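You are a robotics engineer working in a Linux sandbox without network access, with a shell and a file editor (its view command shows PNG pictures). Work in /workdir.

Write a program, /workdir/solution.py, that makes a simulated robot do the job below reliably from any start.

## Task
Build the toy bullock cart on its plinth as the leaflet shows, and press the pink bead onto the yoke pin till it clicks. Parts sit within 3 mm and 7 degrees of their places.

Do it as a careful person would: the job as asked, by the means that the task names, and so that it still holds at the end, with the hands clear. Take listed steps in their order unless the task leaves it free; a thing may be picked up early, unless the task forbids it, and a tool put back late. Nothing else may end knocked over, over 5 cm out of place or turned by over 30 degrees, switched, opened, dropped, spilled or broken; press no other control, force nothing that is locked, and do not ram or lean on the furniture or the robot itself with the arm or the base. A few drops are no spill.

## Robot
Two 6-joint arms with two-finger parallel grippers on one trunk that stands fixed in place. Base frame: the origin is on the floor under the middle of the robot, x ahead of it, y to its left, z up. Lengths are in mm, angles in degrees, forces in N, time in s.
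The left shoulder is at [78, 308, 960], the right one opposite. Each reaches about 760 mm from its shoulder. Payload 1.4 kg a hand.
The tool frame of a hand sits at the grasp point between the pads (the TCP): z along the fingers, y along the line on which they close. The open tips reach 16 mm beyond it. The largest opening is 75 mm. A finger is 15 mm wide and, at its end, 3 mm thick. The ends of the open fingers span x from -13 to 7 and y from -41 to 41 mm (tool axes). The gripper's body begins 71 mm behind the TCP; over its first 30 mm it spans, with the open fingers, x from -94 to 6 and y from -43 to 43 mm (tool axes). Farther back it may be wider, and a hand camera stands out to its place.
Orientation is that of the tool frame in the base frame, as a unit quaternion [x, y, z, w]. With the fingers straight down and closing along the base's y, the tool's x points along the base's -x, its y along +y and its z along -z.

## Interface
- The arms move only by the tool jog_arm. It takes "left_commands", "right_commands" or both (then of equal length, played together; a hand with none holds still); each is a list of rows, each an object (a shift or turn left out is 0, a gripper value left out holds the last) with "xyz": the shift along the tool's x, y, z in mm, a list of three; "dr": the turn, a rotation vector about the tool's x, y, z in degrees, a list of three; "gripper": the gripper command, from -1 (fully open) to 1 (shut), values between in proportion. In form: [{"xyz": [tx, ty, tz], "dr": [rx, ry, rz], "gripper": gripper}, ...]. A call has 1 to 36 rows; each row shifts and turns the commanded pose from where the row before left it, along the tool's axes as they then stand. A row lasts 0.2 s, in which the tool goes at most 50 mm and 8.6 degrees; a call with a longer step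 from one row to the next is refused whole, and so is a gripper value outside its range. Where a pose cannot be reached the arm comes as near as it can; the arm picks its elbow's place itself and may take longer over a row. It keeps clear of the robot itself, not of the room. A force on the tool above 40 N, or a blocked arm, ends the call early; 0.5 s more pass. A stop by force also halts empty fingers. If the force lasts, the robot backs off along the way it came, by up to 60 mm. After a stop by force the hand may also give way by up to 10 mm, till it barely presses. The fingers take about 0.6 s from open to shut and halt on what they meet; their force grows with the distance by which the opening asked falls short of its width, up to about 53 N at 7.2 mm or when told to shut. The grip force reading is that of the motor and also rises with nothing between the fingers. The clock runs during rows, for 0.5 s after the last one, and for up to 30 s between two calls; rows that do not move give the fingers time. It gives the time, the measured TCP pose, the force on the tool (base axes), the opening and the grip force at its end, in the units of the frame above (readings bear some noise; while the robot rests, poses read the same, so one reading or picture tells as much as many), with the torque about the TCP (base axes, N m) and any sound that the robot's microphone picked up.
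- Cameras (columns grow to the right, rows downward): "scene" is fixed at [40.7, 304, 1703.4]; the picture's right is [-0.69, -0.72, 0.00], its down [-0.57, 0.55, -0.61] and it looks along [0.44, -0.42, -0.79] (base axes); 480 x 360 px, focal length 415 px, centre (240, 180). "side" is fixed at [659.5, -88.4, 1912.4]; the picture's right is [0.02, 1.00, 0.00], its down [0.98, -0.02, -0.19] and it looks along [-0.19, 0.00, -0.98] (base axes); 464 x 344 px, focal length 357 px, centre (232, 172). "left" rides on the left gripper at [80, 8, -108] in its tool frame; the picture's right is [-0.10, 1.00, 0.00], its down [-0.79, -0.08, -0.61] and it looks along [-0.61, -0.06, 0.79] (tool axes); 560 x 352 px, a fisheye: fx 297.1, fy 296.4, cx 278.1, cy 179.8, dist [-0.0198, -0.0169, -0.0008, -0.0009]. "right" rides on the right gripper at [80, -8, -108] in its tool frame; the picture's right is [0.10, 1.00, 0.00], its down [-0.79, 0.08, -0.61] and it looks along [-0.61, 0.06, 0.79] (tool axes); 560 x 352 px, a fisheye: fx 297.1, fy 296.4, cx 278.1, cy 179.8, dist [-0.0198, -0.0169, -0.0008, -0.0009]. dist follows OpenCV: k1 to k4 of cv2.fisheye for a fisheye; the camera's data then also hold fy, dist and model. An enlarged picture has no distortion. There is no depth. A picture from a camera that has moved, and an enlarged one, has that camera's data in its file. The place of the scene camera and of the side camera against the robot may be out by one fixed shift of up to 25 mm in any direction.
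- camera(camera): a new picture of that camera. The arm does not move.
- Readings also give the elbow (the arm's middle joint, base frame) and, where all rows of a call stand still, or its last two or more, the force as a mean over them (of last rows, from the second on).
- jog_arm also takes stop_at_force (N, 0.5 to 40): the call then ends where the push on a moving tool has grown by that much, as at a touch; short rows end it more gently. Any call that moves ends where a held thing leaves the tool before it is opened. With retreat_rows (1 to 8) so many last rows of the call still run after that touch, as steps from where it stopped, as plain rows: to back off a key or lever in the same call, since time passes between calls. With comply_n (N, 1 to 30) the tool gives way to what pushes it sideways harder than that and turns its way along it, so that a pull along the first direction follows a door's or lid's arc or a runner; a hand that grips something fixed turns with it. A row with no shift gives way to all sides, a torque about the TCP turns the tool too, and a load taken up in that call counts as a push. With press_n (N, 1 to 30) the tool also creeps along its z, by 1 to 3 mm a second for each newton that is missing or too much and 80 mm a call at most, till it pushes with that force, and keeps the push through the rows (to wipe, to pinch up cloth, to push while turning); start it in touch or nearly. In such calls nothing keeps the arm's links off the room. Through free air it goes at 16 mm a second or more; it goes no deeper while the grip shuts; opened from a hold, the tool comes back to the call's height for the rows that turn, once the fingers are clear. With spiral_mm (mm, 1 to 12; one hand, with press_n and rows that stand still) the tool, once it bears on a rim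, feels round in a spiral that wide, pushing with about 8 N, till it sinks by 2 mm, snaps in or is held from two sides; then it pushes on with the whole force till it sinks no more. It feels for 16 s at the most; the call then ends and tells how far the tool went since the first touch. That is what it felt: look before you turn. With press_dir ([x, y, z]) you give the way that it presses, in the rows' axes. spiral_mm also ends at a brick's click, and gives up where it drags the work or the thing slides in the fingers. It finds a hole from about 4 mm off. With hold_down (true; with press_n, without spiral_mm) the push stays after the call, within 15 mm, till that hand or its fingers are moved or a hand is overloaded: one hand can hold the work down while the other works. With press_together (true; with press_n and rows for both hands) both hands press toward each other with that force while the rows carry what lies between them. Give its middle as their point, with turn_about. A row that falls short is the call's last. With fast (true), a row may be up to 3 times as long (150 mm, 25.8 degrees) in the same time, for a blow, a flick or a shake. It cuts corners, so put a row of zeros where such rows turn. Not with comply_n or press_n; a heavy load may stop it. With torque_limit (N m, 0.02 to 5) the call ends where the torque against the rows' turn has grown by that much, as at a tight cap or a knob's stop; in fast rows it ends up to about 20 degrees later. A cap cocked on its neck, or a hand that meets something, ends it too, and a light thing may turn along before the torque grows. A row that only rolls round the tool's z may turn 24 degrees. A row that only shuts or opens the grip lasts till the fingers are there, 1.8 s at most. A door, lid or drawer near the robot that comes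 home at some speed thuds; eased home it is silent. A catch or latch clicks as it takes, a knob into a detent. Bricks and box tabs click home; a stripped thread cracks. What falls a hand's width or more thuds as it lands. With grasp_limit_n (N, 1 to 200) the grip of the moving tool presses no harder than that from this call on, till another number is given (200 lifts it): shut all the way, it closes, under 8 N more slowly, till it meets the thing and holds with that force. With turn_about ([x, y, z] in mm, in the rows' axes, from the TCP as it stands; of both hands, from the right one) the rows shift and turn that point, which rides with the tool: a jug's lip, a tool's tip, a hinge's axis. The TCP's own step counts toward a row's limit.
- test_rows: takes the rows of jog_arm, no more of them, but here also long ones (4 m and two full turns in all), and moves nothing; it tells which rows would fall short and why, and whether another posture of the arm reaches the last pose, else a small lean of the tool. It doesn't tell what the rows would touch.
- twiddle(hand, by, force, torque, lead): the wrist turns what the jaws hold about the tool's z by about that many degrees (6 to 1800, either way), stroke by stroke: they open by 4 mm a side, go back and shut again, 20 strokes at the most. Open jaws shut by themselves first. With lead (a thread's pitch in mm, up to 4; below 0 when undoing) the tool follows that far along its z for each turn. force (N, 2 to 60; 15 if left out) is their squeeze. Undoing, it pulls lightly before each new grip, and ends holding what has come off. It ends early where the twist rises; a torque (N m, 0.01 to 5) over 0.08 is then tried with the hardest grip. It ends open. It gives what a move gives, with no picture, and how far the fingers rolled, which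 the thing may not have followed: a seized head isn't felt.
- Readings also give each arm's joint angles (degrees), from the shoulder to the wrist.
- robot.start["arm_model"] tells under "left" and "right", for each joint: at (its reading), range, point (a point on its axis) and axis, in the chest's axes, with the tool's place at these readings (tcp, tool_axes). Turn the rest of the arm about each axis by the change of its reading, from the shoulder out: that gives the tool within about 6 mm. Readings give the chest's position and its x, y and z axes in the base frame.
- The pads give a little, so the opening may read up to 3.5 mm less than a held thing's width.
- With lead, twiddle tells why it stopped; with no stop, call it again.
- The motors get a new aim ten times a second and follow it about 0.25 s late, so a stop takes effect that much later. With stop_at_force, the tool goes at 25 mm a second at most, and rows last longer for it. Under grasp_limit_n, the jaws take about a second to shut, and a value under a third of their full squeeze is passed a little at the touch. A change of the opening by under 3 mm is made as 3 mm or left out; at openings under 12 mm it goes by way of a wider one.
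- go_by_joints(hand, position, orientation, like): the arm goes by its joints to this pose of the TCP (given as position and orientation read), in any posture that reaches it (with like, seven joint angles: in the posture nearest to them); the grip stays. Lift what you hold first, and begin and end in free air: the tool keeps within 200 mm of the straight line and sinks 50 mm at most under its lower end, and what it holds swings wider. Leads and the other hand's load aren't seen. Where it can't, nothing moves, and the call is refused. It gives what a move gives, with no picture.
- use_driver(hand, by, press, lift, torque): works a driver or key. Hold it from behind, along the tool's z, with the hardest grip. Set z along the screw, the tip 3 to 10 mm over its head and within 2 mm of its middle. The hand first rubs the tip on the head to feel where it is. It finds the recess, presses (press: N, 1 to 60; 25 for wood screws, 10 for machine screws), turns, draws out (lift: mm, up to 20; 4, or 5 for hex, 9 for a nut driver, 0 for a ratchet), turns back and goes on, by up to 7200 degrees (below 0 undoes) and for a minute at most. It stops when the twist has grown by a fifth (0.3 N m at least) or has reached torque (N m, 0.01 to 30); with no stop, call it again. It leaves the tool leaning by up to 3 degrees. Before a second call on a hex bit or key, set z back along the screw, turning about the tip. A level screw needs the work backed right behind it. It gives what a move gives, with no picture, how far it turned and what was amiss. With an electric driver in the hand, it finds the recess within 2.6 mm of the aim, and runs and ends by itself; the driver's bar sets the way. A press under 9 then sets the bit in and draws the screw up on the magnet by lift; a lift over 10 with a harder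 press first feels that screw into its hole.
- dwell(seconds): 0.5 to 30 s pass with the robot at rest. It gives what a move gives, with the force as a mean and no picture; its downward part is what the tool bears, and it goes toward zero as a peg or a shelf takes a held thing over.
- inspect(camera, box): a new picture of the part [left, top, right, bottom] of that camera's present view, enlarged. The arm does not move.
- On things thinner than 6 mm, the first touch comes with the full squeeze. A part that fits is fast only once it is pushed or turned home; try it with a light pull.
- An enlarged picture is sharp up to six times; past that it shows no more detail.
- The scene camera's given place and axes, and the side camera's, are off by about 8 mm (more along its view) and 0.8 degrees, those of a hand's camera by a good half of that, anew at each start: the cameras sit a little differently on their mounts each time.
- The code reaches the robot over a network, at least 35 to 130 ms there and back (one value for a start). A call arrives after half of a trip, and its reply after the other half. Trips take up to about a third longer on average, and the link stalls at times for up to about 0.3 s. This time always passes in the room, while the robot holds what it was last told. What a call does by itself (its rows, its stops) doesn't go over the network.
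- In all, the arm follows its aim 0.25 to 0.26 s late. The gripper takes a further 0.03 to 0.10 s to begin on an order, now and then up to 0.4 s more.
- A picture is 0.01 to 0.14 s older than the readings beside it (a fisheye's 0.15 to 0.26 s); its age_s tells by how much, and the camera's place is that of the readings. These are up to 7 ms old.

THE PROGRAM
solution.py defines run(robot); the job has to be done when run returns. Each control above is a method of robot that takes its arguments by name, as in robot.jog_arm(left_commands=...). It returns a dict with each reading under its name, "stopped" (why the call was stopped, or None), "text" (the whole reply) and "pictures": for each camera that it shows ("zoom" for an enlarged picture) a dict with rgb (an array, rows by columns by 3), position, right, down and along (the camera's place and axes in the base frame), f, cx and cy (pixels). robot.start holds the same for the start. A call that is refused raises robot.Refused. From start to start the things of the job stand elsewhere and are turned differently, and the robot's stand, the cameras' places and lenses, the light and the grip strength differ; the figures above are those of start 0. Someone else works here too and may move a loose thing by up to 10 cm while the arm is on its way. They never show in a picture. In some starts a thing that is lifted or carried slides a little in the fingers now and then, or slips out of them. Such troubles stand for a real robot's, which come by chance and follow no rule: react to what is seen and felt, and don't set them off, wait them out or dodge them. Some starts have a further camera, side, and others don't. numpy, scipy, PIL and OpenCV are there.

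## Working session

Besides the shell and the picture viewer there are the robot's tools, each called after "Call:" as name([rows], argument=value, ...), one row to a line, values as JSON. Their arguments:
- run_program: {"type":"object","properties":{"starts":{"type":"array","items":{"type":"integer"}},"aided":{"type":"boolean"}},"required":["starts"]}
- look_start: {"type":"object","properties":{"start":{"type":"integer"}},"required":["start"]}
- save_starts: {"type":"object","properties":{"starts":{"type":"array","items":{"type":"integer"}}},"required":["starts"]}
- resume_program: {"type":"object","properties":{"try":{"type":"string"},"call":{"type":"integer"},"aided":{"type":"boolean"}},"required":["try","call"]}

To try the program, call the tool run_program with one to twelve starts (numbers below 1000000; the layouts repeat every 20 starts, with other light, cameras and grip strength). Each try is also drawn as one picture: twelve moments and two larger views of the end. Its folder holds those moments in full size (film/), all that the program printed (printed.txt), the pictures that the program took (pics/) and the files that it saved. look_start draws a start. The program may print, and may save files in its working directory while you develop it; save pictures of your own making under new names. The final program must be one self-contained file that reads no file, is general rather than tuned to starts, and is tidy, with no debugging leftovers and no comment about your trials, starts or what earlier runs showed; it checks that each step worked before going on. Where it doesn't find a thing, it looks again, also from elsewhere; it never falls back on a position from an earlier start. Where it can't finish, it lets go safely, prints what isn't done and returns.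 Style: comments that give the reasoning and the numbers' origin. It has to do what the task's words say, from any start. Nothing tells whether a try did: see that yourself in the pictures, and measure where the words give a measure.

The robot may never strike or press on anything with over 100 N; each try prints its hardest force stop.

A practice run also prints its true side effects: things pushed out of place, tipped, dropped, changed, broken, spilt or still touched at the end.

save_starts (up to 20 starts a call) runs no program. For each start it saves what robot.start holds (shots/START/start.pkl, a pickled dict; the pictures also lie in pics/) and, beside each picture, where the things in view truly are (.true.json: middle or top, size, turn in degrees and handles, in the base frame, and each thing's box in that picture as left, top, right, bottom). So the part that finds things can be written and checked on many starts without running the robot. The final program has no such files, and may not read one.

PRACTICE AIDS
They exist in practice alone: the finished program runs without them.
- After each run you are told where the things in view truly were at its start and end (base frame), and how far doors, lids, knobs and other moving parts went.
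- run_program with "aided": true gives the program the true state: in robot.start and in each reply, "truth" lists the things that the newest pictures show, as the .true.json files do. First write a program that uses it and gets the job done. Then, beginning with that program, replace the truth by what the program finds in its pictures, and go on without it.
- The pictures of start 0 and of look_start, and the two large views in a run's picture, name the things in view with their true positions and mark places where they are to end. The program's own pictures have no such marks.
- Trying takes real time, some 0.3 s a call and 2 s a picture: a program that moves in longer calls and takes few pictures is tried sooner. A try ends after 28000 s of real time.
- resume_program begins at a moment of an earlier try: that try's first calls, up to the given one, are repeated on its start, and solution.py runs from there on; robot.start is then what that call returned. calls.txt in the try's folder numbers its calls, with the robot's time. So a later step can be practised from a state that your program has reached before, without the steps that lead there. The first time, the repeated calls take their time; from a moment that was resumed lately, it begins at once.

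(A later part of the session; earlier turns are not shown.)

View /workdir/v/t.png

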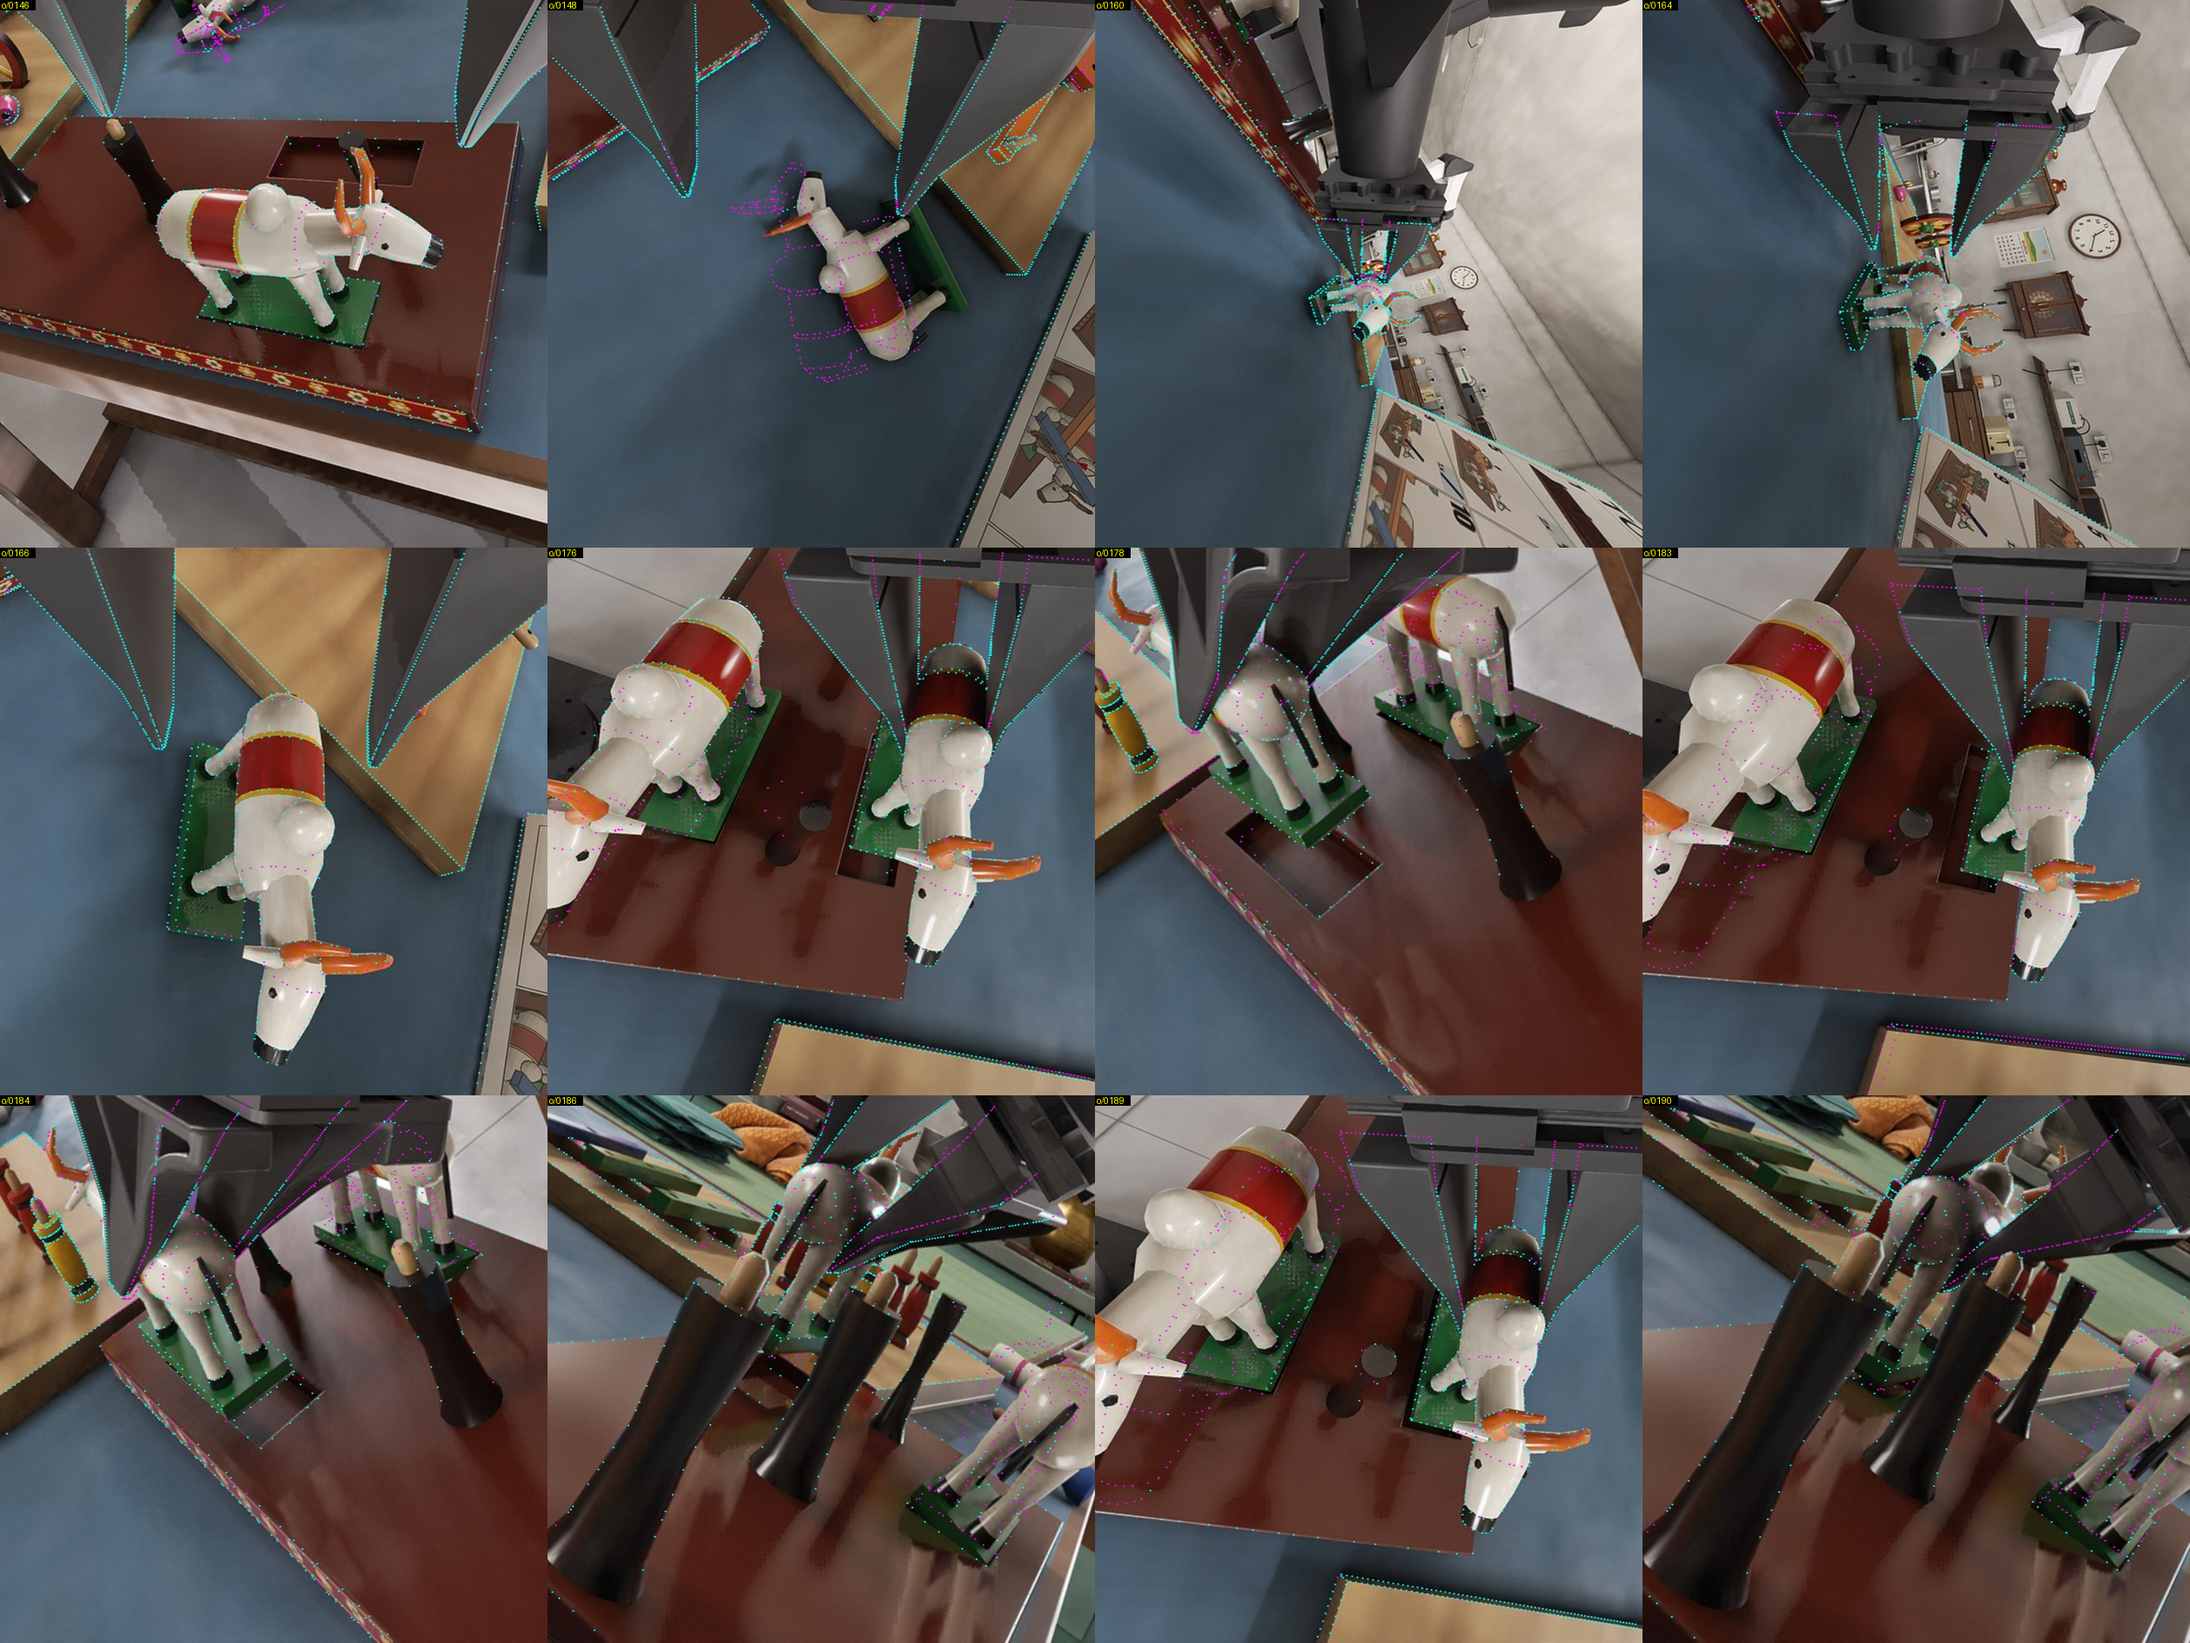

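```bash
cd /workdir; ls runs/032_start46/pics | sed -n '1,12p'; ls runs/032_start46/pics | wc -l; cat raw.py; cat src/g_plan.py
```

```text
000_left.json
000_left.png
000_right.json
000_right.png
000_scene.json
000_scene.png
000_side.json
000_side.png
004_zoom.json
004_zoom.png
005_zoom.json
005_zoom.png
726
"""raw.py RUN scale cols crop(l,t,r,b as fractions or -) calls... -> v/t.png of the raw zoom pictures"""
import sys,pickle,numpy as np,cv2
run,scale,cols,crop=sys.argv[1],float(sys.argv[2]),int(sys.argv[3]),sys.argv[4]; want=list(map(int,sys.argv[5:]))
f=open('/workdir/runs/%s/replies.pkl'%run,'rb'); ims=[]
for i in range(max(want)+1):
    n,k,r=pickle.load(f)
    if i in want:
        im=list(r['pictures'].values())[0]['rgb']
        if k.get('camera') in('left','right'): im=im[::-1,::-1]
        if crop!='-':
            l,t,rr,b=map(float,crop.split(',')); H,W=im.shape[:2]; im=im[int(t*H):int(b*H),int(l*W):int(rr*W)]
        im=cv2.resize(np.ascontiguousarray(im),None,fx=scale,fy=scale,interpolation=cv2.INTER_CUBIC); im=np.uint8(255*(im/255)**0.8)
        cv2.putText(im,str(i),(4,16),0,0.6,(255,255,0),2); ims.append(im)
H=max(i.shape[0] for i in ims); W=max(i.shape[1] for i in ims); out=np.zeros((H*(-(-len(ims)//cols)),W*cols,3),np.uint8)
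for j,im in enumerate(ims): out[j//cols*H:,j%cols*W:][:im.shape[0],:im.shape[1]]=im
cv2.imwrite('/workdir/v/t.png',out[...,::-1])


# ---------------------------------------------------------------- planning grasps and ways

class Grasps:
    """All ways to hold a kind of part: tool poses in its frame (grasps, symmetric copies), widths and costs."""

    def __init__(self, kind, pinches):
        points, found = kind.shape.points, []
        for point, closing, cost in pinches:
            for side in (1, -1)[:1 if kind.round else 2]:
                across = along(side * np.array(closing), point) @ turn(X, 90 * DEG)
                x, y, z = carry(inverse(across), points).T
                spans = abs(y[np.hypot(x, z) < (7 if cost >= BY_EDGES else 4)])
                width = 2 * spans[spans < max(15, spans.min() + 3)].max()
                near = points[abs(y) > width / 2 - 0.5]
                by_ends = kind.round and not np.any([point[:2], closing[:2]])      # then the copies go all round
                for angle, depth in itertools.product(range(0, 360, 360 if by_ends else 12), (3, 8, 11.5, 13.5)):
                    tool = across @ turn(Y, angle * DEG) @ shift(0, 0, -depth)
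                    if self.clears_palm(carry(inverse(tool), points[::5])) and self.fits(carry(inverse(tool), near), width):
                        found.append((tool, width, cost + 0.8 * (depth / 11.5) ** 6, depth, cost >= BY_EDGES))
        tools, self.widths, self.costs, self.depths, self.by_edges = map(np.array, zip(*found))
        self.tools = kind.copies @ tools[:, None]

    @staticmethod
    def clears_palm(points):
        """The block between the fingers begins 61 mm behind the TCP."""
        x, y, z = points.T
        return np.all(z > np.where((abs(x + 44) < 60) & (abs(y) < 55), -50, -62))

    @staticmethod
    def fits(points, width):
        """Whether fingers that close to that width meet the part nowhere but at the pinch."""
        x, y, z = points.T
        back, front, inner, outer = finger_spans(z)
        gap = abs(y) - width / 2
        return not np.any((z < 17.5) & (x > back - 1.5) & (x < front + 1.5) & (gap > inner + 0.7) & (gap < outer + 8))


def cover_hand():
    """Balls (x, y, z, radius, finger) that cover the hand, with margins that grow away from the fingertips."""
    balls, z = [], 14.0
    while z > -70:
        back, front, _, outer = finger_spans(z)
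        radius = max(2, 0.5 * outer)
        balls += [(x, side * (outer - radius), z, radius + 0.5 + 0.05 * (16 - z), side) for side in (1, -1)
                  for x in np.linspace(back + radius, front - radius, int((front - back) / radius / 1.9) + 1)]
        z -= 1.7 * radius
    balls += [(x, y, -83, 19, 0) for x in (-84, -57, -30, -3) for y in (-39, -13, 13, 39)]
    balls += [(-44, 0, z, 38, 0) for z in (-110, -135)] + [(-44, 0, -166, 54, 0)]
    balls += [(x, 0, -119, 17, 0) for x in (10, 32, 54)] + [(x, y, -114, 21, 0) for x in (72, 84) for y in (-6, 6)]
    return np.array(balls)


HAND_BALLS = cover_hand()
CHEST_FRONT, CHEST_TOP = 180, 1005      # 10 mm beyond where the robot holds a hand back by itself (found with test_rows)
SHOULDER, LIMB_RADIUS = (75, 305, 975), 55
BACK_OFF = 45       # how far from a grasp the open hand waits


def hand_balls(tools, openings):
    return carry(tools, HAND_BALLS[:, :3] + np.asarray(openings)[..., None, None] / 2 * HAND_BALLS[:, 4:] * Y)


def forearm_balls(side, joints):
    elbow, wrist = (pose[:, None, :3, 3] for pose in link_poses(side, joints)[1:3])
    return wrist + np.linspace(0, 1, 6)[:, None] * (elbow - wrist)


def arm_balls(side, joints, openings):
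    """Centres and radii of the balls of the hand and the forearm, in each of these postures."""
    return (np.hstack([hand_balls(link_poses(side, joints)[-1], openings), forearm_balls(side, joints)]),
            np.r_[HAND_BALLS[:, 3], np.full(6, LIMB_RADIUS)])


class Room:
    """Tells how far an arm stays from the things on the table, from the table and from the robot's chest."""

    FAR = 30

    def __init__(self, world, without=None):
        things = [thing for thing in world.scenery if isinstance(thing, Thing) and not thing.rides_on(without)]
        self.world, self.without = world, without
        self.points = np.vstack([np.zeros((1, 3))] + [carry(thing.pose(), thing.shape.points) for thing in things])
        # The larger a ball, the thinner the cloud of points that will do for it.
        self.trees = [cKDTree(self.points[np.unique(self.points // size @ (1, 1e4, 1e8), return_index=True)[1]], balanced_tree=False)
                      for size in (1, 3, 8)]

    def gaps(self, centres, radii, far=FAR):
        x, y, z = np.moveaxis(centres, -1, 0)
        gaps = np.min([z - self.world.ground(centres, (self.without, self.world.bed)), np.maximum(x - CHEST_FRONT, z - CHEST_TOP),
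                       np.sqrt((x - SHOULDER[0]) ** 2 + (abs(y) - SHOULDER[1]) ** 2 + (z - SHOULDER[2]) ** 2) - LIMB_RADIUS], 0)
        gaps, classes = np.minimum((gaps - radii).min(1), far), np.digitize(radii, (8, 25))
        for size in np.unique(classes)[::-1]:
            these, clear = classes == size, gaps > -5
            distances = self.trees[size].query(centres[clear][:, these], distance_upper_bound=radii[these].max() + far)[0]
            gaps[clear] = np.minimum(gaps[clear], (distances - radii[these]).min(1))
        return gaps

    def arm_gaps(self, hand, joints, openings):
        return self.gaps(*arm_balls(hand.side, joints, openings))

    def crowding(self, tools, openings, lift, graze=1.5, exact=True):
        """The cost of tight room for the hand at each of these poses: the open hand comes or goes along its z, the part
        along the lift. The arm is soft, so it may graze things by a little. If not exact, only the ground counts."""
        centres, radii = hand_balls(tools, openings), HAND_BALLS[:, 3]
        back, costs = -BACK_OFF * tools[:, None, :3, 2], np.zeros(len(tools))
        for move, weight, few in ((0 * back, 4, 1), (0.3 * back, 1, 3), (back, 1, 5), (0 * back + lift, 1, 3))[:4 if exact else 1]:
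            keep, these = np.isfinite(costs), (radii > 10) | (np.arange(len(radii)) % few == 0)
            moved = centres[keep][:, these] + move[keep]
            gaps = self.gaps(moved, radii[these], 8) if exact else (moved[..., 2] - self.world.ground(moved) - radii[these]).min(1, initial=8)
            costs[keep] += np.where(gaps > -graze, weight * (np.exp(-gaps / 3) - np.exp(-8 / 3)), np.inf)
        return costs

    def costs(self, hands, tools, openings, station, **options):
        """The cost, by hand and pose, of taking or leaving a part with the tool at these poses."""
        costs = np.array([awkwardness(hand, tools, station.lift(), station.upright) for hand in hands])
        for hand, own in zip(hands, costs):
            these = np.flatnonzero(np.isfinite(own))
            own[these[self.gaps(forearm_balls(hand.side, hand.joints_for(tools[these])), np.full(6, LIMB_RADIUS), 1) < 0]] = np.inf
        these = np.isfinite(costs).any(0)
        costs[:, these] += self.crowding(tools[these], openings[these], station.lift(), **options)
        return costs


def awkwardness(hand, tools, lift, upright):
    """The cost of the tool's lean, and of the arm's postures as it comes to each of these poses and leaves it."""
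    lifts, costs = np.broadcast_to(lift, tools.shape[:-2] + (3,)), hand.strain(hand.joints_for(tools))
    these = np.isfinite(costs) & (tools[..., 2, 2] < 0.1)
    tools, costs[~these] = tools[these], np.inf
    ends = hand.strain(hand.joints_for(np.array([tools @ shift(-BACK_OFF * Z), shift(lifts[these]) @ tools])))
    costs[these] = np.maximum(costs[these], ends.max(0)) + upright * (angle_between(tools[:, :3, 2], -Z) / (45 * DEG)) ** 2
    return costs


def outside_cart(points):
    """How far points (in the plinth's frame) lie outside the plinth and the lanes along which the wheels come."""
    flat = points[..., :2]
    return np.minimum((abs(flat) - PLINTH_HALF).max(-1), (abs(flat - (BED_X, 0)) - (22, 105)).max(-1))


class Station:
    """A pose in which a part rests: on the ground (no base), or fitted to a base along its own z, that deep.
    The tips are the points of the part that go in first; unless given, the end of a peg. Once in, it may have to
    follow the lane of another station. Upright tells how much it matters that the tool is."""

    def __init__(self, base, local, depth=0.0, tips=None, play=0.4, lane=None, upright=1):
        self.base, self.local, self.depth, self.play, self.lane, self.upright = base, local, depth, play, lane, upright
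        self.tips = np.array([-depth * Z] if tips is None else tips, float)

    def pose(self):
        return self.local if self.base is None else self.base.pose() @ self.local

    def way_out(self):
        return Z if self.base is None else self.pose()[:3, 2]

    def mouths(self):
        """Where the tips are as they first touch."""
        return carry(self.pose(), self.tips + self.depth * Z)

    def lift(self):
        return (self.depth + 22) * self.way_out()

    def copy_for(self, part):
        """The symmetric copy of this pose that the part is nearest to."""
        poses = inverse(self.pose() @ part.kind.copies) @ part.pose()
        return part.kind.copies[np.argmax(np.trace(poses, axis1=1, axis2=2))]

    def misfit(self, part):
        """The part's pose relative to its place."""
        return inverse(self.pose()) @ part.pose() @ inverse(self.copy_for(part))

    def miss(self, part):
        """Where its tips are, from their places and along the station's axes."""
        return carry(self.misfit(part), self.tips) - self.tips

    def tilt(self, part):
        misfit = self.misfit(part)
        return angle_between(misfit[:3, 2], Z) if part.kind.round else np.linalg.norm(rotvec(misfit))

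    def holds(self, part):
        """Whether the part sits here, with some margin to the 3 mm and 7 degrees that are allowed."""
        if part.name == 'bead':     # loose, it sits only 2 mm higher
            return not part.must_click
        miss = self.miss(part)
        return abs(miss[:, 2]).max() < 2.3 and np.linalg.norm(miss[:, :2], axis=1).max() < 2.2 + self.play and self.tilt(part) < 6 * DEG

    def engages(self, part):
        """Whether the part has at least begun to go in."""
        miss = self.miss(part)
        return (np.all((miss[:, 2] > -4) & (miss[:, 2] < self.depth - 3)) and self.tilt(part) < 14 * DEG
                and np.linalg.norm(miss[:, :2], axis=1).max() < 2.6 + self.play)

    def local_for(self, part, height):
        """The pose on the base in which the part is in here, that high and turned about its axis as it is."""
        misfit = self.misfit(part)
        return self.local @ shift(height * Z) @ turn(Z, np.arctan2(misfit[1, 0], misfit[0, 0])) @ self.copy_for(part)

    def assume(self, part, height, doubt):
        """Takes the part to be in here, that high give or take the doubt."""
        local, axis = self.local_for(part, height), abs(self.local[:3, 2])
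        tilt = min(2.5, 150 * self.play / part.shape.reach)
        part.put(self.base, local, tilt + axis * (4 if part.kind.round else 0.5), self.play + axis * (doubt - self.play))


class Route:
    """The cheapest way to bring a part to one of its goals, if need be by putting it down and taking it anew."""

    REGRASP = 7

    def __init__(self, world, hands, part, goals, spare, makeshift=False):
        self.world, self.hands, self.part, self.goals, self.spare = world, hands, part, goals, spare
        self.room, self.pivot = Room(world, part), None       # the point of the tool about which a part pinched aslant rolls
        if makeshift not in part.kind.grasps:
            part.kind.grasps[makeshift] = Grasps(part.kind, part.kind.makeshifts if makeshift else part.kind.pinches)
        self.fair_cost = self.REGRASP + 2       # below this, no way by another place is sought
        if goals is None:       # anywhere out of the way
            spots, self.fair_cost = self.spots(part.kind.steady_turns), 30
            self.goals = goals = [spots[int(step * len(spots))] for step in steps(min(len(spots), 24), 1)]
            if not goals:
                raise Trouble(f'there is no room to put the {part.name} down')
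        self.grasps, self.stations = part.kind.grasps[makeshift], list(goals)
        self.tables, self.exact = [self.table(goal, True).min(-1) for goal in goals], set(range(len(goals)))

    def opening(self, width, station=None):
        """Fingers that leave a fitted part open less than those that come for a loose one."""
        return np.clip(width + (5 if station in self.goals and station.depth else self.spare), 13, OPEN)

    def table(self, station, exact):
        """Costs by hand, grasp and symmetric copy."""
        tools, shape = (station.pose() @ self.grasps.tools).reshape(-1, 4, 4), self.grasps.tools.shape[:2]
        openings = self.opening(np.repeat(self.grasps.widths, shape[1]), station)
        return self.room.costs(self.hands, tools, openings, station, exact=exact).reshape(2, *shape) + self.grasps.costs[:, None] / 2

    def spots(self, turns):
        """Free, level places within easy reach, with the part turned in these ways; and the free holes made for it."""
        world, shape, cell = self.world, self.part.shape, 5
        if self.part.large:
            return [Station(None, pose) for pose in world.plinth_stops]
        grid = np.stack(np.meshgrid(np.arange(150, 800, cell), np.arange(-750, 750, cell), 0.0, indexing='ij'), -1)[:, :, 0]
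        grid[..., 2] = levels = world.ground(grid)
        clear = world.on_table(grid, (22, 45)) & (levels == cv2.erode(levels, None))
        for pose in world.plinth.pose(), world.plinth_place:
            clear &= outside_cart(carry(inverse(pose), grid)) > 8

        def cells(points):
            return tuple(np.moveaxis(np.clip(np.round((points - grid[0, 0])[..., :2] / cell), 0, np.array(levels.shape) - 1), -1, 0).astype(int))

        points = self.room.trees[1].data
        clear[cells(points[points[:, 2] > levels[cells(points)] + 3])] = False
        room = cell * cv2.distanceTransform(np.uint8(clear), cv2.DIST_L2, 5)
        places, turns = grid[::2, ::2][room[::2, ::2] > 8], turns @ shift(-shape.middle)
        handy = abs(np.hypot(places[:, 0] - 60, abs(places[:, 1]) - 300) - 420)
        places, handy = places[handy < 200], handy[handy < 200]
        outlines = carry(turns, shape.points[(steps(40, 1) * len(shape.points)).astype(int)])
        free = np.array([room[cells(places[:, None] + outline)].min(1) for outline in outlines])
        worth = np.where(free.max(0) > 8, np.minimum(free, 50).mean(0) - 0.2 * handy, -np.inf)
        stations = [Station(tray, pose, -shape.points[:, 2].min()) for tray, pose in self.part.homes
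                    if self.part not in world.racked
                    and self.room.trees[0].query(carry(tray.pose() @ pose, 20 * Z))[0] > 14]
        for side in (1, 1, 1, -1, -1, -1, -1, 0, 0):        # some for each hand, some between them
            here = np.where(side * places[:, 1] > 0 if side else abs(places[:, 1]) < 220, worth, -np.inf)
            if here.max(initial=-np.inf) > -np.inf:
                best = here.argmax()
                worth[np.linalg.norm(places - places[best], axis=1) < 70] = -np.inf
                stations += [Station(None, pose) for pose in world.settle(shape, shift(places[best]) @ turns[free[:, best] > 8])]
        return stations

    def best(self, first_costs):
        """The number of the best next station and the whole cost, given what it costs to get to each station."""
        totals = first_costs(True)
        if totals[:len(self.goals)].min() < self.fair_cost:
            return totals[:len(self.goals)].argmin(), totals[:len(self.goals)].min()
        if len(self.stations) == len(self.goals):
            self.stations += self.spots(self.part.kind.steady_turns)
            self.tables += [self.table(station, False).min(-1) for station in self.stations[len(self.goals):]]
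        while True:
            tables = np.array(self.tables)
            to_go = np.where(np.arange(len(tables)) < len(self.goals), 0, np.inf)
            for _ in range(3):
                holding = (tables + to_go[:, None, None]).min(0)
                to_go = np.minimum(to_go, (tables + holding).min((1, 2)) + self.REGRASP)
            totals = first_costs(False) + to_go
            chain = [totals.argmin()]
            while chain[-1] >= len(self.goals) and len(chain) < 4:
                chain.append(np.argmin((tables[chain[-1]] + tables).min((1, 2)) + to_go + np.isin(range(len(tables)), chain) * 99))
            if self.exact.issuperset(chain) or totals.min() == np.inf:
                return chain[0], totals.min()
            for number in set(chain) - self.exact:
                self.tables[number] = self.table(self.stations[number], True).min(-1)
                self.exact.add(number)

    def pick(self, station):
        """How tight the room is, the hand, the grasp's width and its tool pose (in the part's frame) to take the part.
        A grasp that has been used before has evidently not done the job, so others are preferred."""
        table = np.where(self.part.kind.alike, self.table(station, True), np.inf)
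        for hand, grasp in self.part.grips:
            changes = inverse(grasp) @ self.grasps.tools
            distances = np.linalg.norm(changes[..., :3, 3], axis=-1) / 12 + np.linalg.norm(changes[..., :3, :3] - np.eye(3), axis=(2, 3))
            table[self.hands.index(hand)] += 3 * np.exp(-distances.min(1, keepdims=True) / 0.6)
        number, cost = self.best(lambda _: (table.min(-1) + np.array(self.tables)).min((1, 2)))
        if cost == np.inf:
            return None
        hand, grasp, copy = np.unravel_index(np.argmin(table + self.tables[number][..., None]), table.shape)
        self.cost, self.next = cost, self.stations[number]  # DEV
        self.pivot = self.grasps.depths[grasp] * Z if self.grasps.by_edges[grasp] else None
        width, tool = self.grasps.widths[grasp], self.grasps.tools[grasp, copy]
        tightness = self.room.crowding(station.pose() @ tool[None], self.opening(width[None], station), station.lift())[0]
        return tightness, self.hands[hand], width, tool

    def put(self, hand):
        """The next station for the part as it really sits in the hand, and the symmetric copy to go for."""
        tools, known, self.room = self.part.kind.copies @ inverse(self.part.local), {}, Room(self.world, self.part)

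        def costs(number):
            station, exact = self.stations[number], number in self.exact
            if (number, exact) not in known:
                openings = np.full(len(tools), self.opening(hand.width + 1, station))
                known[number, exact] = self.room.costs([hand], station.pose() @ tools, openings, station, graze=4, exact=exact)[0]
            return known[number, exact]

        number, cost = self.best(lambda _: np.array([costs(number).min() for number in range(len(self.stations))]))
        if cost < np.inf:
            return self.stations[number], self.part.kind.copies[costs(number).argmin()]
        # It is held so awkwardly that it can only be let go just above a free place, however it may then fall.
        for station in self.spots(turn(Z, np.arange(-60, 61, 30) * DEG) @ frame(self.part.pose()[:3, :3])):
            for height in (0, 6, 14) * (not station.depth):
                tool = shift(height * Z) @ station.pose() @ inverse(self.part.local)
                if self.room.costs([hand], tool[None], np.array([hand.width + 8]), station, graze=4)[0, 0] < np.inf:
                    return Station(None, shift(height * Z) @ station.pose()), np.eye(4)
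        raise Trouble(f'there is no place for the {self.part.name} as it is held')
```

```bash
cd /workdir; cat /tmp/ld.py; cat src/h_move.py
```

```text
import sys,os; sys.path.insert(0,'/workdir')
import dev,hook,pickle,numpy as np,time,cv2
ns=dev.load(); globals().update(ns)
np.set_printoptions(suppress=True,linewidth=200,precision=2,legacy='1.25')
class R:
    class Refused(Exception): pass
def ck(run,n): return hook.load(ns,R(),'/workdir/runs/%s/ck/%04d.pkl'%(run,n))
def replies(run):
    f=open('/workdir/runs/%s/replies.pkl'%run,'rb'); out=[]
    try:
        while True: out.append(pickle.load(f))
    except Exception: return out
def after(run,c,upto):
    rob=hook.Replay(run,upto)
    for _ in range(c): pickle.load(rob.f)
    rob.n=c; job=hook.load(ns,rob,'/workdir/runs/%s/ck/%04d.pkl'%(run,c)); ns['log']=lambda *w:None
    try: job.build()
    except EOFError as e: print('  end',e)
    return job
def nearest(job,hand,without=None,n=3,joints=None):
    room=Room(job.world,without); q=hand.joints if joints is None else joints
    c,r=job.balls(hand,q[None],hand.width); g=np.array([room.gaps(c[:,k:k+1],r[k:k+1])[0] for k in range(len(HAND_BALLS)+6)])
    for k in np.argsort(g)[:n]: print('   ball',HAND_BALLS[k].round() if k<len(HAND_BALLS) else 'arm%d'%(k-len(HAND_BALLS)),'at',c[0,k].round(),'gap %.1f'%g[k])


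# ---------------------------------------------------------------- getting about, and looking

def around(point, radius):
    return point + radius * SPREAD_OUT


class Robot:
    """Both arms and all cameras, with what is known of the things."""

    PARKED = np.array([75, -5, 95, 80, 0, 0]) * DEG       # the left hand up and out to its side
    APART = 60      # a little nearer to each other, the robot holds the arms back by itself

    def __init__(self, robot):
        self.world = World()
        self.hands = [Hand(self.world, robot, name) for name in ('left', 'right')]
        self.cameras = [Camera(self.world, robot, name) for name in ('scene', 'side') if name in robot.start['pictures']]
        self.not_at = {name: [] for name in self.world.kinds}      # places that looked right from afar, and weren't

    def other(self, hand):
        return self.hands[hand is self.hands[0]]

    @staticmethod
    def balls(hand, joints, opening):
        """The balls that cover an arm and what it holds, in each of these postures."""
        centres, radii = arm_balls(hand.side, joints, np.full(len(joints), opening))
        tools = link_poses(hand.side, joints)[-1]
        if hand.held is not None:
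            points = hand.held.shape.points
            points = np.vstack([points[(steps(100, 1) * len(points)).astype(int)], hand.held.shape.extremes[::2]])
            centres = np.hstack([centres, carry(tools @ hand.held.local, points)])
            radii = np.r_[radii, np.full(len(points), 2)]
        return carry(hand.true_pose(tools) @ inverse(tools), centres), radii

    def gaps_between_arms(self, hand, joints, others=()):
        """For each posture, the gap to the other arm as it stands and in the other postures given."""
        other = self.other(hand)
        (mine, radii), (theirs, their_radii) = (
            (centres[:, few], radii[few]) for centres, radii in (
                self.balls(hand, joints, OPEN), self.balls(other, np.array([other.joints, *others]), other.width))
            for few in [(radii > 10) | (np.arange(len(radii)) % 6 == 0)])
        gaps = [(cdist(mine.reshape(-1, 3), centres) - their_radii).min(1) for centres in theirs]
        return (np.min(gaps, 0).reshape(len(joints), -1) - radii).min(1)

    def way_to(self, hand, goal, opening):
        """Postures that lead to the goal clear of all things, by raising or unfolding the arm if need be. The other
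        arm is in the way only if it holds something. Returns the room to spare, the path and all postures along it."""
        room, best = Room(self.world, hand.held), (-np.inf,)
        detours = [(first, last, 0, 0) for first, last in sorted(itertools.product((0, 6, 13, 22, 34), repeat=2), key=sum)]
        detours += [(up, up, aside, out) for aside, out in ((0, 20), (0, 40), (20, 0), (40, 0), (30, 30)) for up in (0, 13)]
        for first, last, aside, out in detours:
            ends = [joints + DEG * np.array([hand.side * aside, -up, -out, 0, 0, 0])
                    for joints, up in ((hand.joints, first), (goal, last)) if up or aside or out]
            path = [hand.joints, *np.clip(np.reshape(ends, (-1, 6)), LOWEST - 5 * DEG, HIGHEST), goal]
            joints = np.vstack([np.linspace(a, b, int(abs(b - a).max() / (2 * DEG)) + 2) for a, b in zip(path, path[1:])])
            centres, radii = self.balls(hand, joints, max(opening, hand.width))
            gaps = room.gaps(centres, radii)
            if self.other(hand).held is not None:
                gaps = np.minimum(gaps, self.gaps_between_arms(hand, joints) - self.APART + Room.FAR)
            # Near its ends a way can't be clearer than they are.
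            travel = np.r_[0, np.cumsum(np.linalg.norm(np.diff(centres[:, 0], axis=0), axis=1))]
            needed = np.minimum(np.minimum(gaps[0] + 0.15 * travel, gaps[-1] + 0.15 * (travel[-1] - travel)), Room.FAR) - 4
            if (gaps - needed).min() > best[0]:
                best = (gaps - needed).min(), path[1:], joints
            if best[0] >= 0:
                break
        return best

    def travel(self, hand, goal, opening=None, elbow_room=50):
        """Takes an arm through free air to a posture. The other arm makes way, and leaves it that much room there."""
        if not np.all(np.isfinite(goal)):
            raise Trouble('the place is out of reach')
        _, path, joints = self.way_to(hand, goal, hand.width if opening is None else opening)
        gaps = self.gaps_between_arms(hand, joints)
        if gaps.min() < min(self.APART, gaps[0] - 5) or gaps[-1] < self.APART + elbow_room:
            self.park(self.other(hand))
        hand.shunned.append(goal)       # it stays so unless the arm gets there
        hand.go(path, opening=opening)
        hand.shunned.pop()

    def park(self, hand):
        """Takes an empty hand out of the way; a part is never carried beyond the table."""
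        goal = self.PARKED * (hand.side, 1, 1, 1, 1, 1)
        if hand.held is None and abs(goal - hand.joints).max() > 5 * DEG:
            hand.go(self.way_to(hand, goal, hand.width)[1])

    def viewpoints(self, hand, target, distances, steep, others):
        """For each direction of sight, the handiest posture in which the arm is clear of all else, with its cost."""
        azimuth, down, distance, roll = (grid.ravel() for grid in np.meshgrid(
            np.arange(-180, 180, 15) * DEG, np.arange(12, 90, 11) * DEG, distances, np.arange(0, 360, 30) * DEG, indexing='ij'))
        # The fingers fill one half of the picture, so the target goes into the other half.
        cameras = (shift(target) @ turn(Z, azimuth) @ turn(Y, down + 90 * DEG) @ turn(Z, roll)
                   @ shift(-distance[:, None] * Z) @ turn(X, -(10 + distance / 40) * DEG))
        joints = hand.joints_for(cameras @ inverse(hand.camera.local))
        costs = np.nan_to_num(hand.strain(joints) + ((down / DEG - steep) / 25) ** 2 + (distance - distances[0]) / 150
                              + 0.6 * np.linalg.norm(joints - hand.joints, axis=-1), nan=np.inf, posinf=np.inf)
        by_roll = costs.reshape(-1, 12)
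        usable = np.flatnonzero(by_roll < np.sort(by_roll)[:, 3:4])
        if len(usable) and self.other(hand).held is not None:
            usable = usable[self.gaps_between_arms(hand, joints[usable], others) > self.APART + 5]
        if len(usable):
            usable = usable[Room(self.world).gaps(*self.balls(hand, joints[usable], OPEN)) > 22]
        best = {(azimuth[k], down[k]): k for k in usable[np.argsort(-costs[usable])]}
        return [(costs[k], hand, joints[k]) for k in best.values()]

    def rank_views(self, hands, target, distances, steep, judge=None, sights=(), others=()):
        """Postures of these hands, if empty, in which the camera looks at the target from about that steeply above
        (degrees), best first. The judge tells the cost of what a camera would see; earlier lines of sight are shunned."""
        options = sum((self.viewpoints(hand, target, distances, steep, others) for hand in hands if hand.held is None), [])
        ranked, real = [], self.world.remember()
        for cost, hand, joints in sorted(options, key=lambda option: option[0])[:60]:
            if cost < min([option[0] for option in ranked], default=np.inf) or len(ranked) < 4:
                hand.stand(joints, OPEN)
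                sight = unit(target - hand.camera.pose()[:3, 3])
                cost += sum(5 * np.exp(-(angle_between(sight, other) / (30 * DEG)) ** 2) for other in sights)
                ranked.append((cost + (0 if judge is None else judge(hand.camera)), hand, joints, sight))
                self.world.restore(real)
        return sorted(ranked, key=lambda option: option[0])

    def take_view(self, ranked, sights):
        """Goes to the first of these views to which there is a clear way. Returns its camera, or None."""
        for _, hand, joints, sight in ranked[:8]:
            if self.way_to(hand, joints, OPEN)[0] > -8:
                self.travel(hand, joints, OPEN, 0)
                sights.append(sight)
                return hand.camera

    def view(self, things, points, distances, steep, sights):
        """Brings a hand's camera to where a picture of these points shows most of these things."""
        def judge(camera):
            shown = [min(1, e.worth.sum() / 30) for e in self.world.edges(camera.preview(points), things, 50)]
            return 8 * (1 - sum(shown) / len(things))

        target = (points.min(0) + points.max(0)) / 2
        return self.take_view(self.rank_views(self.hands, target, distances, steep, judge if things else None, sights), sights)

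    def look(self, camera, points, *focus):
        return self.read(camera.zoom(points), *focus)

    def read(self, picture, *focus):
        """Corrects the belief by a picture. If a thing in focus doesn't fit, the picture is read again, allowing for
        a small and then a large jolt. The picture then tells each thing's support."""
        world, camera = self.world, picture.camera
        things = [thing for thing in world.scenery if isinstance(thing, Thing) and (not focus or thing.large or any(
            np.linalg.norm(thing.middle() - other.middle()) < other.shape.reach + 60 for other in focus))]
        things += [finger for hand in self.hands for finger in hand.fingers if camera.hand is not None]
        before, best, strays = world.remember(), -np.inf, []
        for jolt in (0, 1, 3):
            for hand in self.hands:     # the joints have some play even at rest
                hand.wander(0.7 + 12 * jolt ** 2 * (hand is camera.hand or hand.held in focus))
            for thing in strays:
                thing.jolt(jolt)
            edges = world.track(picture, things)
            support = {e.thing: e.support for e in edges}
            worth = sum(support.get(thing, world.FAIR) for thing in focus) - 0.03 * jolt
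            if worth > best:
                best, picture.support, after = worth, support, world.remember()
                picture.edges, picture.jolt = edges, jolt  # DEV
            world.restore(before)
            strays += [thing for thing in focus if support.get(thing, 1) < thing.good - 0.05 * (jolt > 0) and thing not in strays]
            if all(picture.support.get(thing, 1) >= thing.good - 0.07 * (jolt > 0) for thing in focus):
                break
        world.restore(after)
        return picture

    def allowed(self, thing):
        """Where a thing can be: the trays stand to either side, the leaflet behind."""
        low, high = {'left tray': ((280, 50), (800, 570)), 'right tray': ((280, -600), (800, -80)), 'plinth': ((230, -350), (800, 300)),
                     'leaflet': ((680, -500), (1100, 500))}.get(thing.name, ((200, -750), (850, 750)))

        def allowed(points):
            fine = np.all((points[..., :2] > low) & (points[..., :2] < high), -1)
            if not thing.large:
                fine = fine & self.world.on_table(points, (8, 40))
            for place in self.not_at[thing.name]:
                fine = fine & (np.linalg.norm((points - place)[..., :2], axis=-1) > 18)
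            return fine
        return allowed

    def seek_in(self, pictures, things):
        world = self.world
        all_odds = [Odds(picture, world.scenery) for picture in pictures]
        for thing in things:
            if thing not in world.scenery and world.find(thing, all_odds, self.allowed(thing)):
                # Of a tray, a look from afar is enough.
                thing.checked = thing.large and thing is not world.plinth
                if thing.large:
                    for picture in pictures:
                        world.track(picture, [other for other in world.scenery if other.rides_on(thing)])

    @staticmethod
    def patch(x, y, half_x, half_y):
        return np.array([(x + a, y + b, z) for a in (-half_x, half_x) for b in (-half_y, half_y) for z in (TABLE_TOP, TABLE_TOP + 60)])

    def search(self, things):
        """Seeks whichever of these things have no known place: with the fixed cameras, then from above with a hand."""
        world = self.world

        def missing():
            return [thing for thing in things if thing not in world.scenery]

        for camera in self.cameras:
            if missing():
                for hand in self.hands:
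                    self.park(hand)
                pictures = [self.look(camera, self.patch(520, y, 260, 250)) for y in (-400, -30, 340)]
                wide = camera.zoom(self.patch(620, 0, 400, 700) + 250 * np.outer(np.arange(8) == 7, Z))
                if world.table not in world.scenery:
                    world.see_table(pictures + [wide])
                    self.seek_in(pictures, [world.left_tray, world.right_tray, world.plinth])
                    self.seek_in([wide], [world.leaflet])
                if camera.name == 'scene':      # the things found so far have corrected the camera's place
                    world.see_table(pictures + [wide])
                self.seek_in(pictures, things)
        edge = world.table.pose()[0, 3] + world.table.shape.points[:, 0].min()
        places = [np.array([edge + x, y, TABLE_TOP + 20]) for x in (110, 330) for y in (-480, -240, 0, 240, 480)]
        while missing() and places:
            # The search spreads from where the thing was last seen or, at first, from the side where such parts are kept.
            first = missing()[0]
            hint = first.middle() if first.local[:3, 3].any() else (500, 350 if first.name in ('linchpin', 'bead') else -450, TABLE_TOP)
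            points = self.patch(*places.pop(np.argmin(np.linalg.norm(np.subtract(places, hint), axis=1)))[:2], 140, 150)
            camera = self.view([], points, (300, 360), 70, [])
            if camera is not None:
                self.seek_in([self.look(camera, points)], things)
        return not missing()

    def refind(self, thing, picture, radius):
        """Finds a thing anew near its believed place, however it may lie there."""
        world, place, before = self.world, thing.middle(), self.world.remember()
        end_for_end = shift(thing.shape.middle) @ turn(X, np.pi) @ shift(-thing.shape.middle)
        believed = [(None, thing.pose())] + [(None, thing.pose() @ end_for_end)] * thing.kind.round
        world.hide(thing)
        found = world.find(thing, [Odds(picture, world.scenery)],
                           lambda points: np.linalg.norm((points - place)[..., :2], axis=-1) < radius, believed)
        if not found:
            world.restore(before)
        thing.checked = found
        return found

    def spot(self, camera, thing, points):
        """Whether a thing shows about where it is believed to be; in doubt it is sought anew around there."""
        picture = self.look(camera, points, thing)
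        thing.support = picture.support.get(thing, 0)
        return (thing.support >= thing.good and self.world.overhang(thing) < 4) or self.refind(thing, picture, 20 + thing.shape.reach / 2)

    def inspect_closely(self, thing):
        """Whether the thing is near its believed place. One clear view is enough, or two poor ones that agree."""
        sights, places, reach = [], [], thing.shape.reach
        for _ in range(3):
            points = around(thing.middle(), reach + 40)
            camera = self.view([thing], points, reach + np.array([170, 240, 320]), 70 if thing.parent is None else 50, sights)
            if camera is None:
                break
            if (self.spot(camera, thing, points) if thing.large else self.refind(thing, self.look(camera, points), 45)
                    ) or self.refind(thing, self.look(camera, around(thing.middle(), reach + 120)), 150):
                agrees = any(np.linalg.norm(thing.middle() - place) < 5 for place in places)
                if thing.support > thing.good - (0.12 if agrees else 0.03):
                    return True
                places.append(thing.middle())
            elif not places and (thing.parent is None or len(sights) > 1):
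                break
        return False

    def locate(self, thing):
        """Makes sure, from near by, where and how a thing lies."""
        if isinstance(thing.parent, Thing):
            self.locate(thing.parent)
        for _ in range(5):
            if thing in self.world.scenery and thing.checked:
                return
            if not self.search([thing]):
                break
            thing.checked = self.inspect_closely(thing)
            if not thing.checked:
                self.not_at[thing.name].append(thing.middle())
                self.world.lose(thing)
        self.not_at[thing.name] = []
        if not (thing in self.world.scenery and thing.checked):
            raise Trouble(f'the {thing.name} is nowhere to be seen')
```

```bash
cd /workdir; python raw.py 032_start46 1.0 2 - 160 176 178 186
```

```text
(no output)
```

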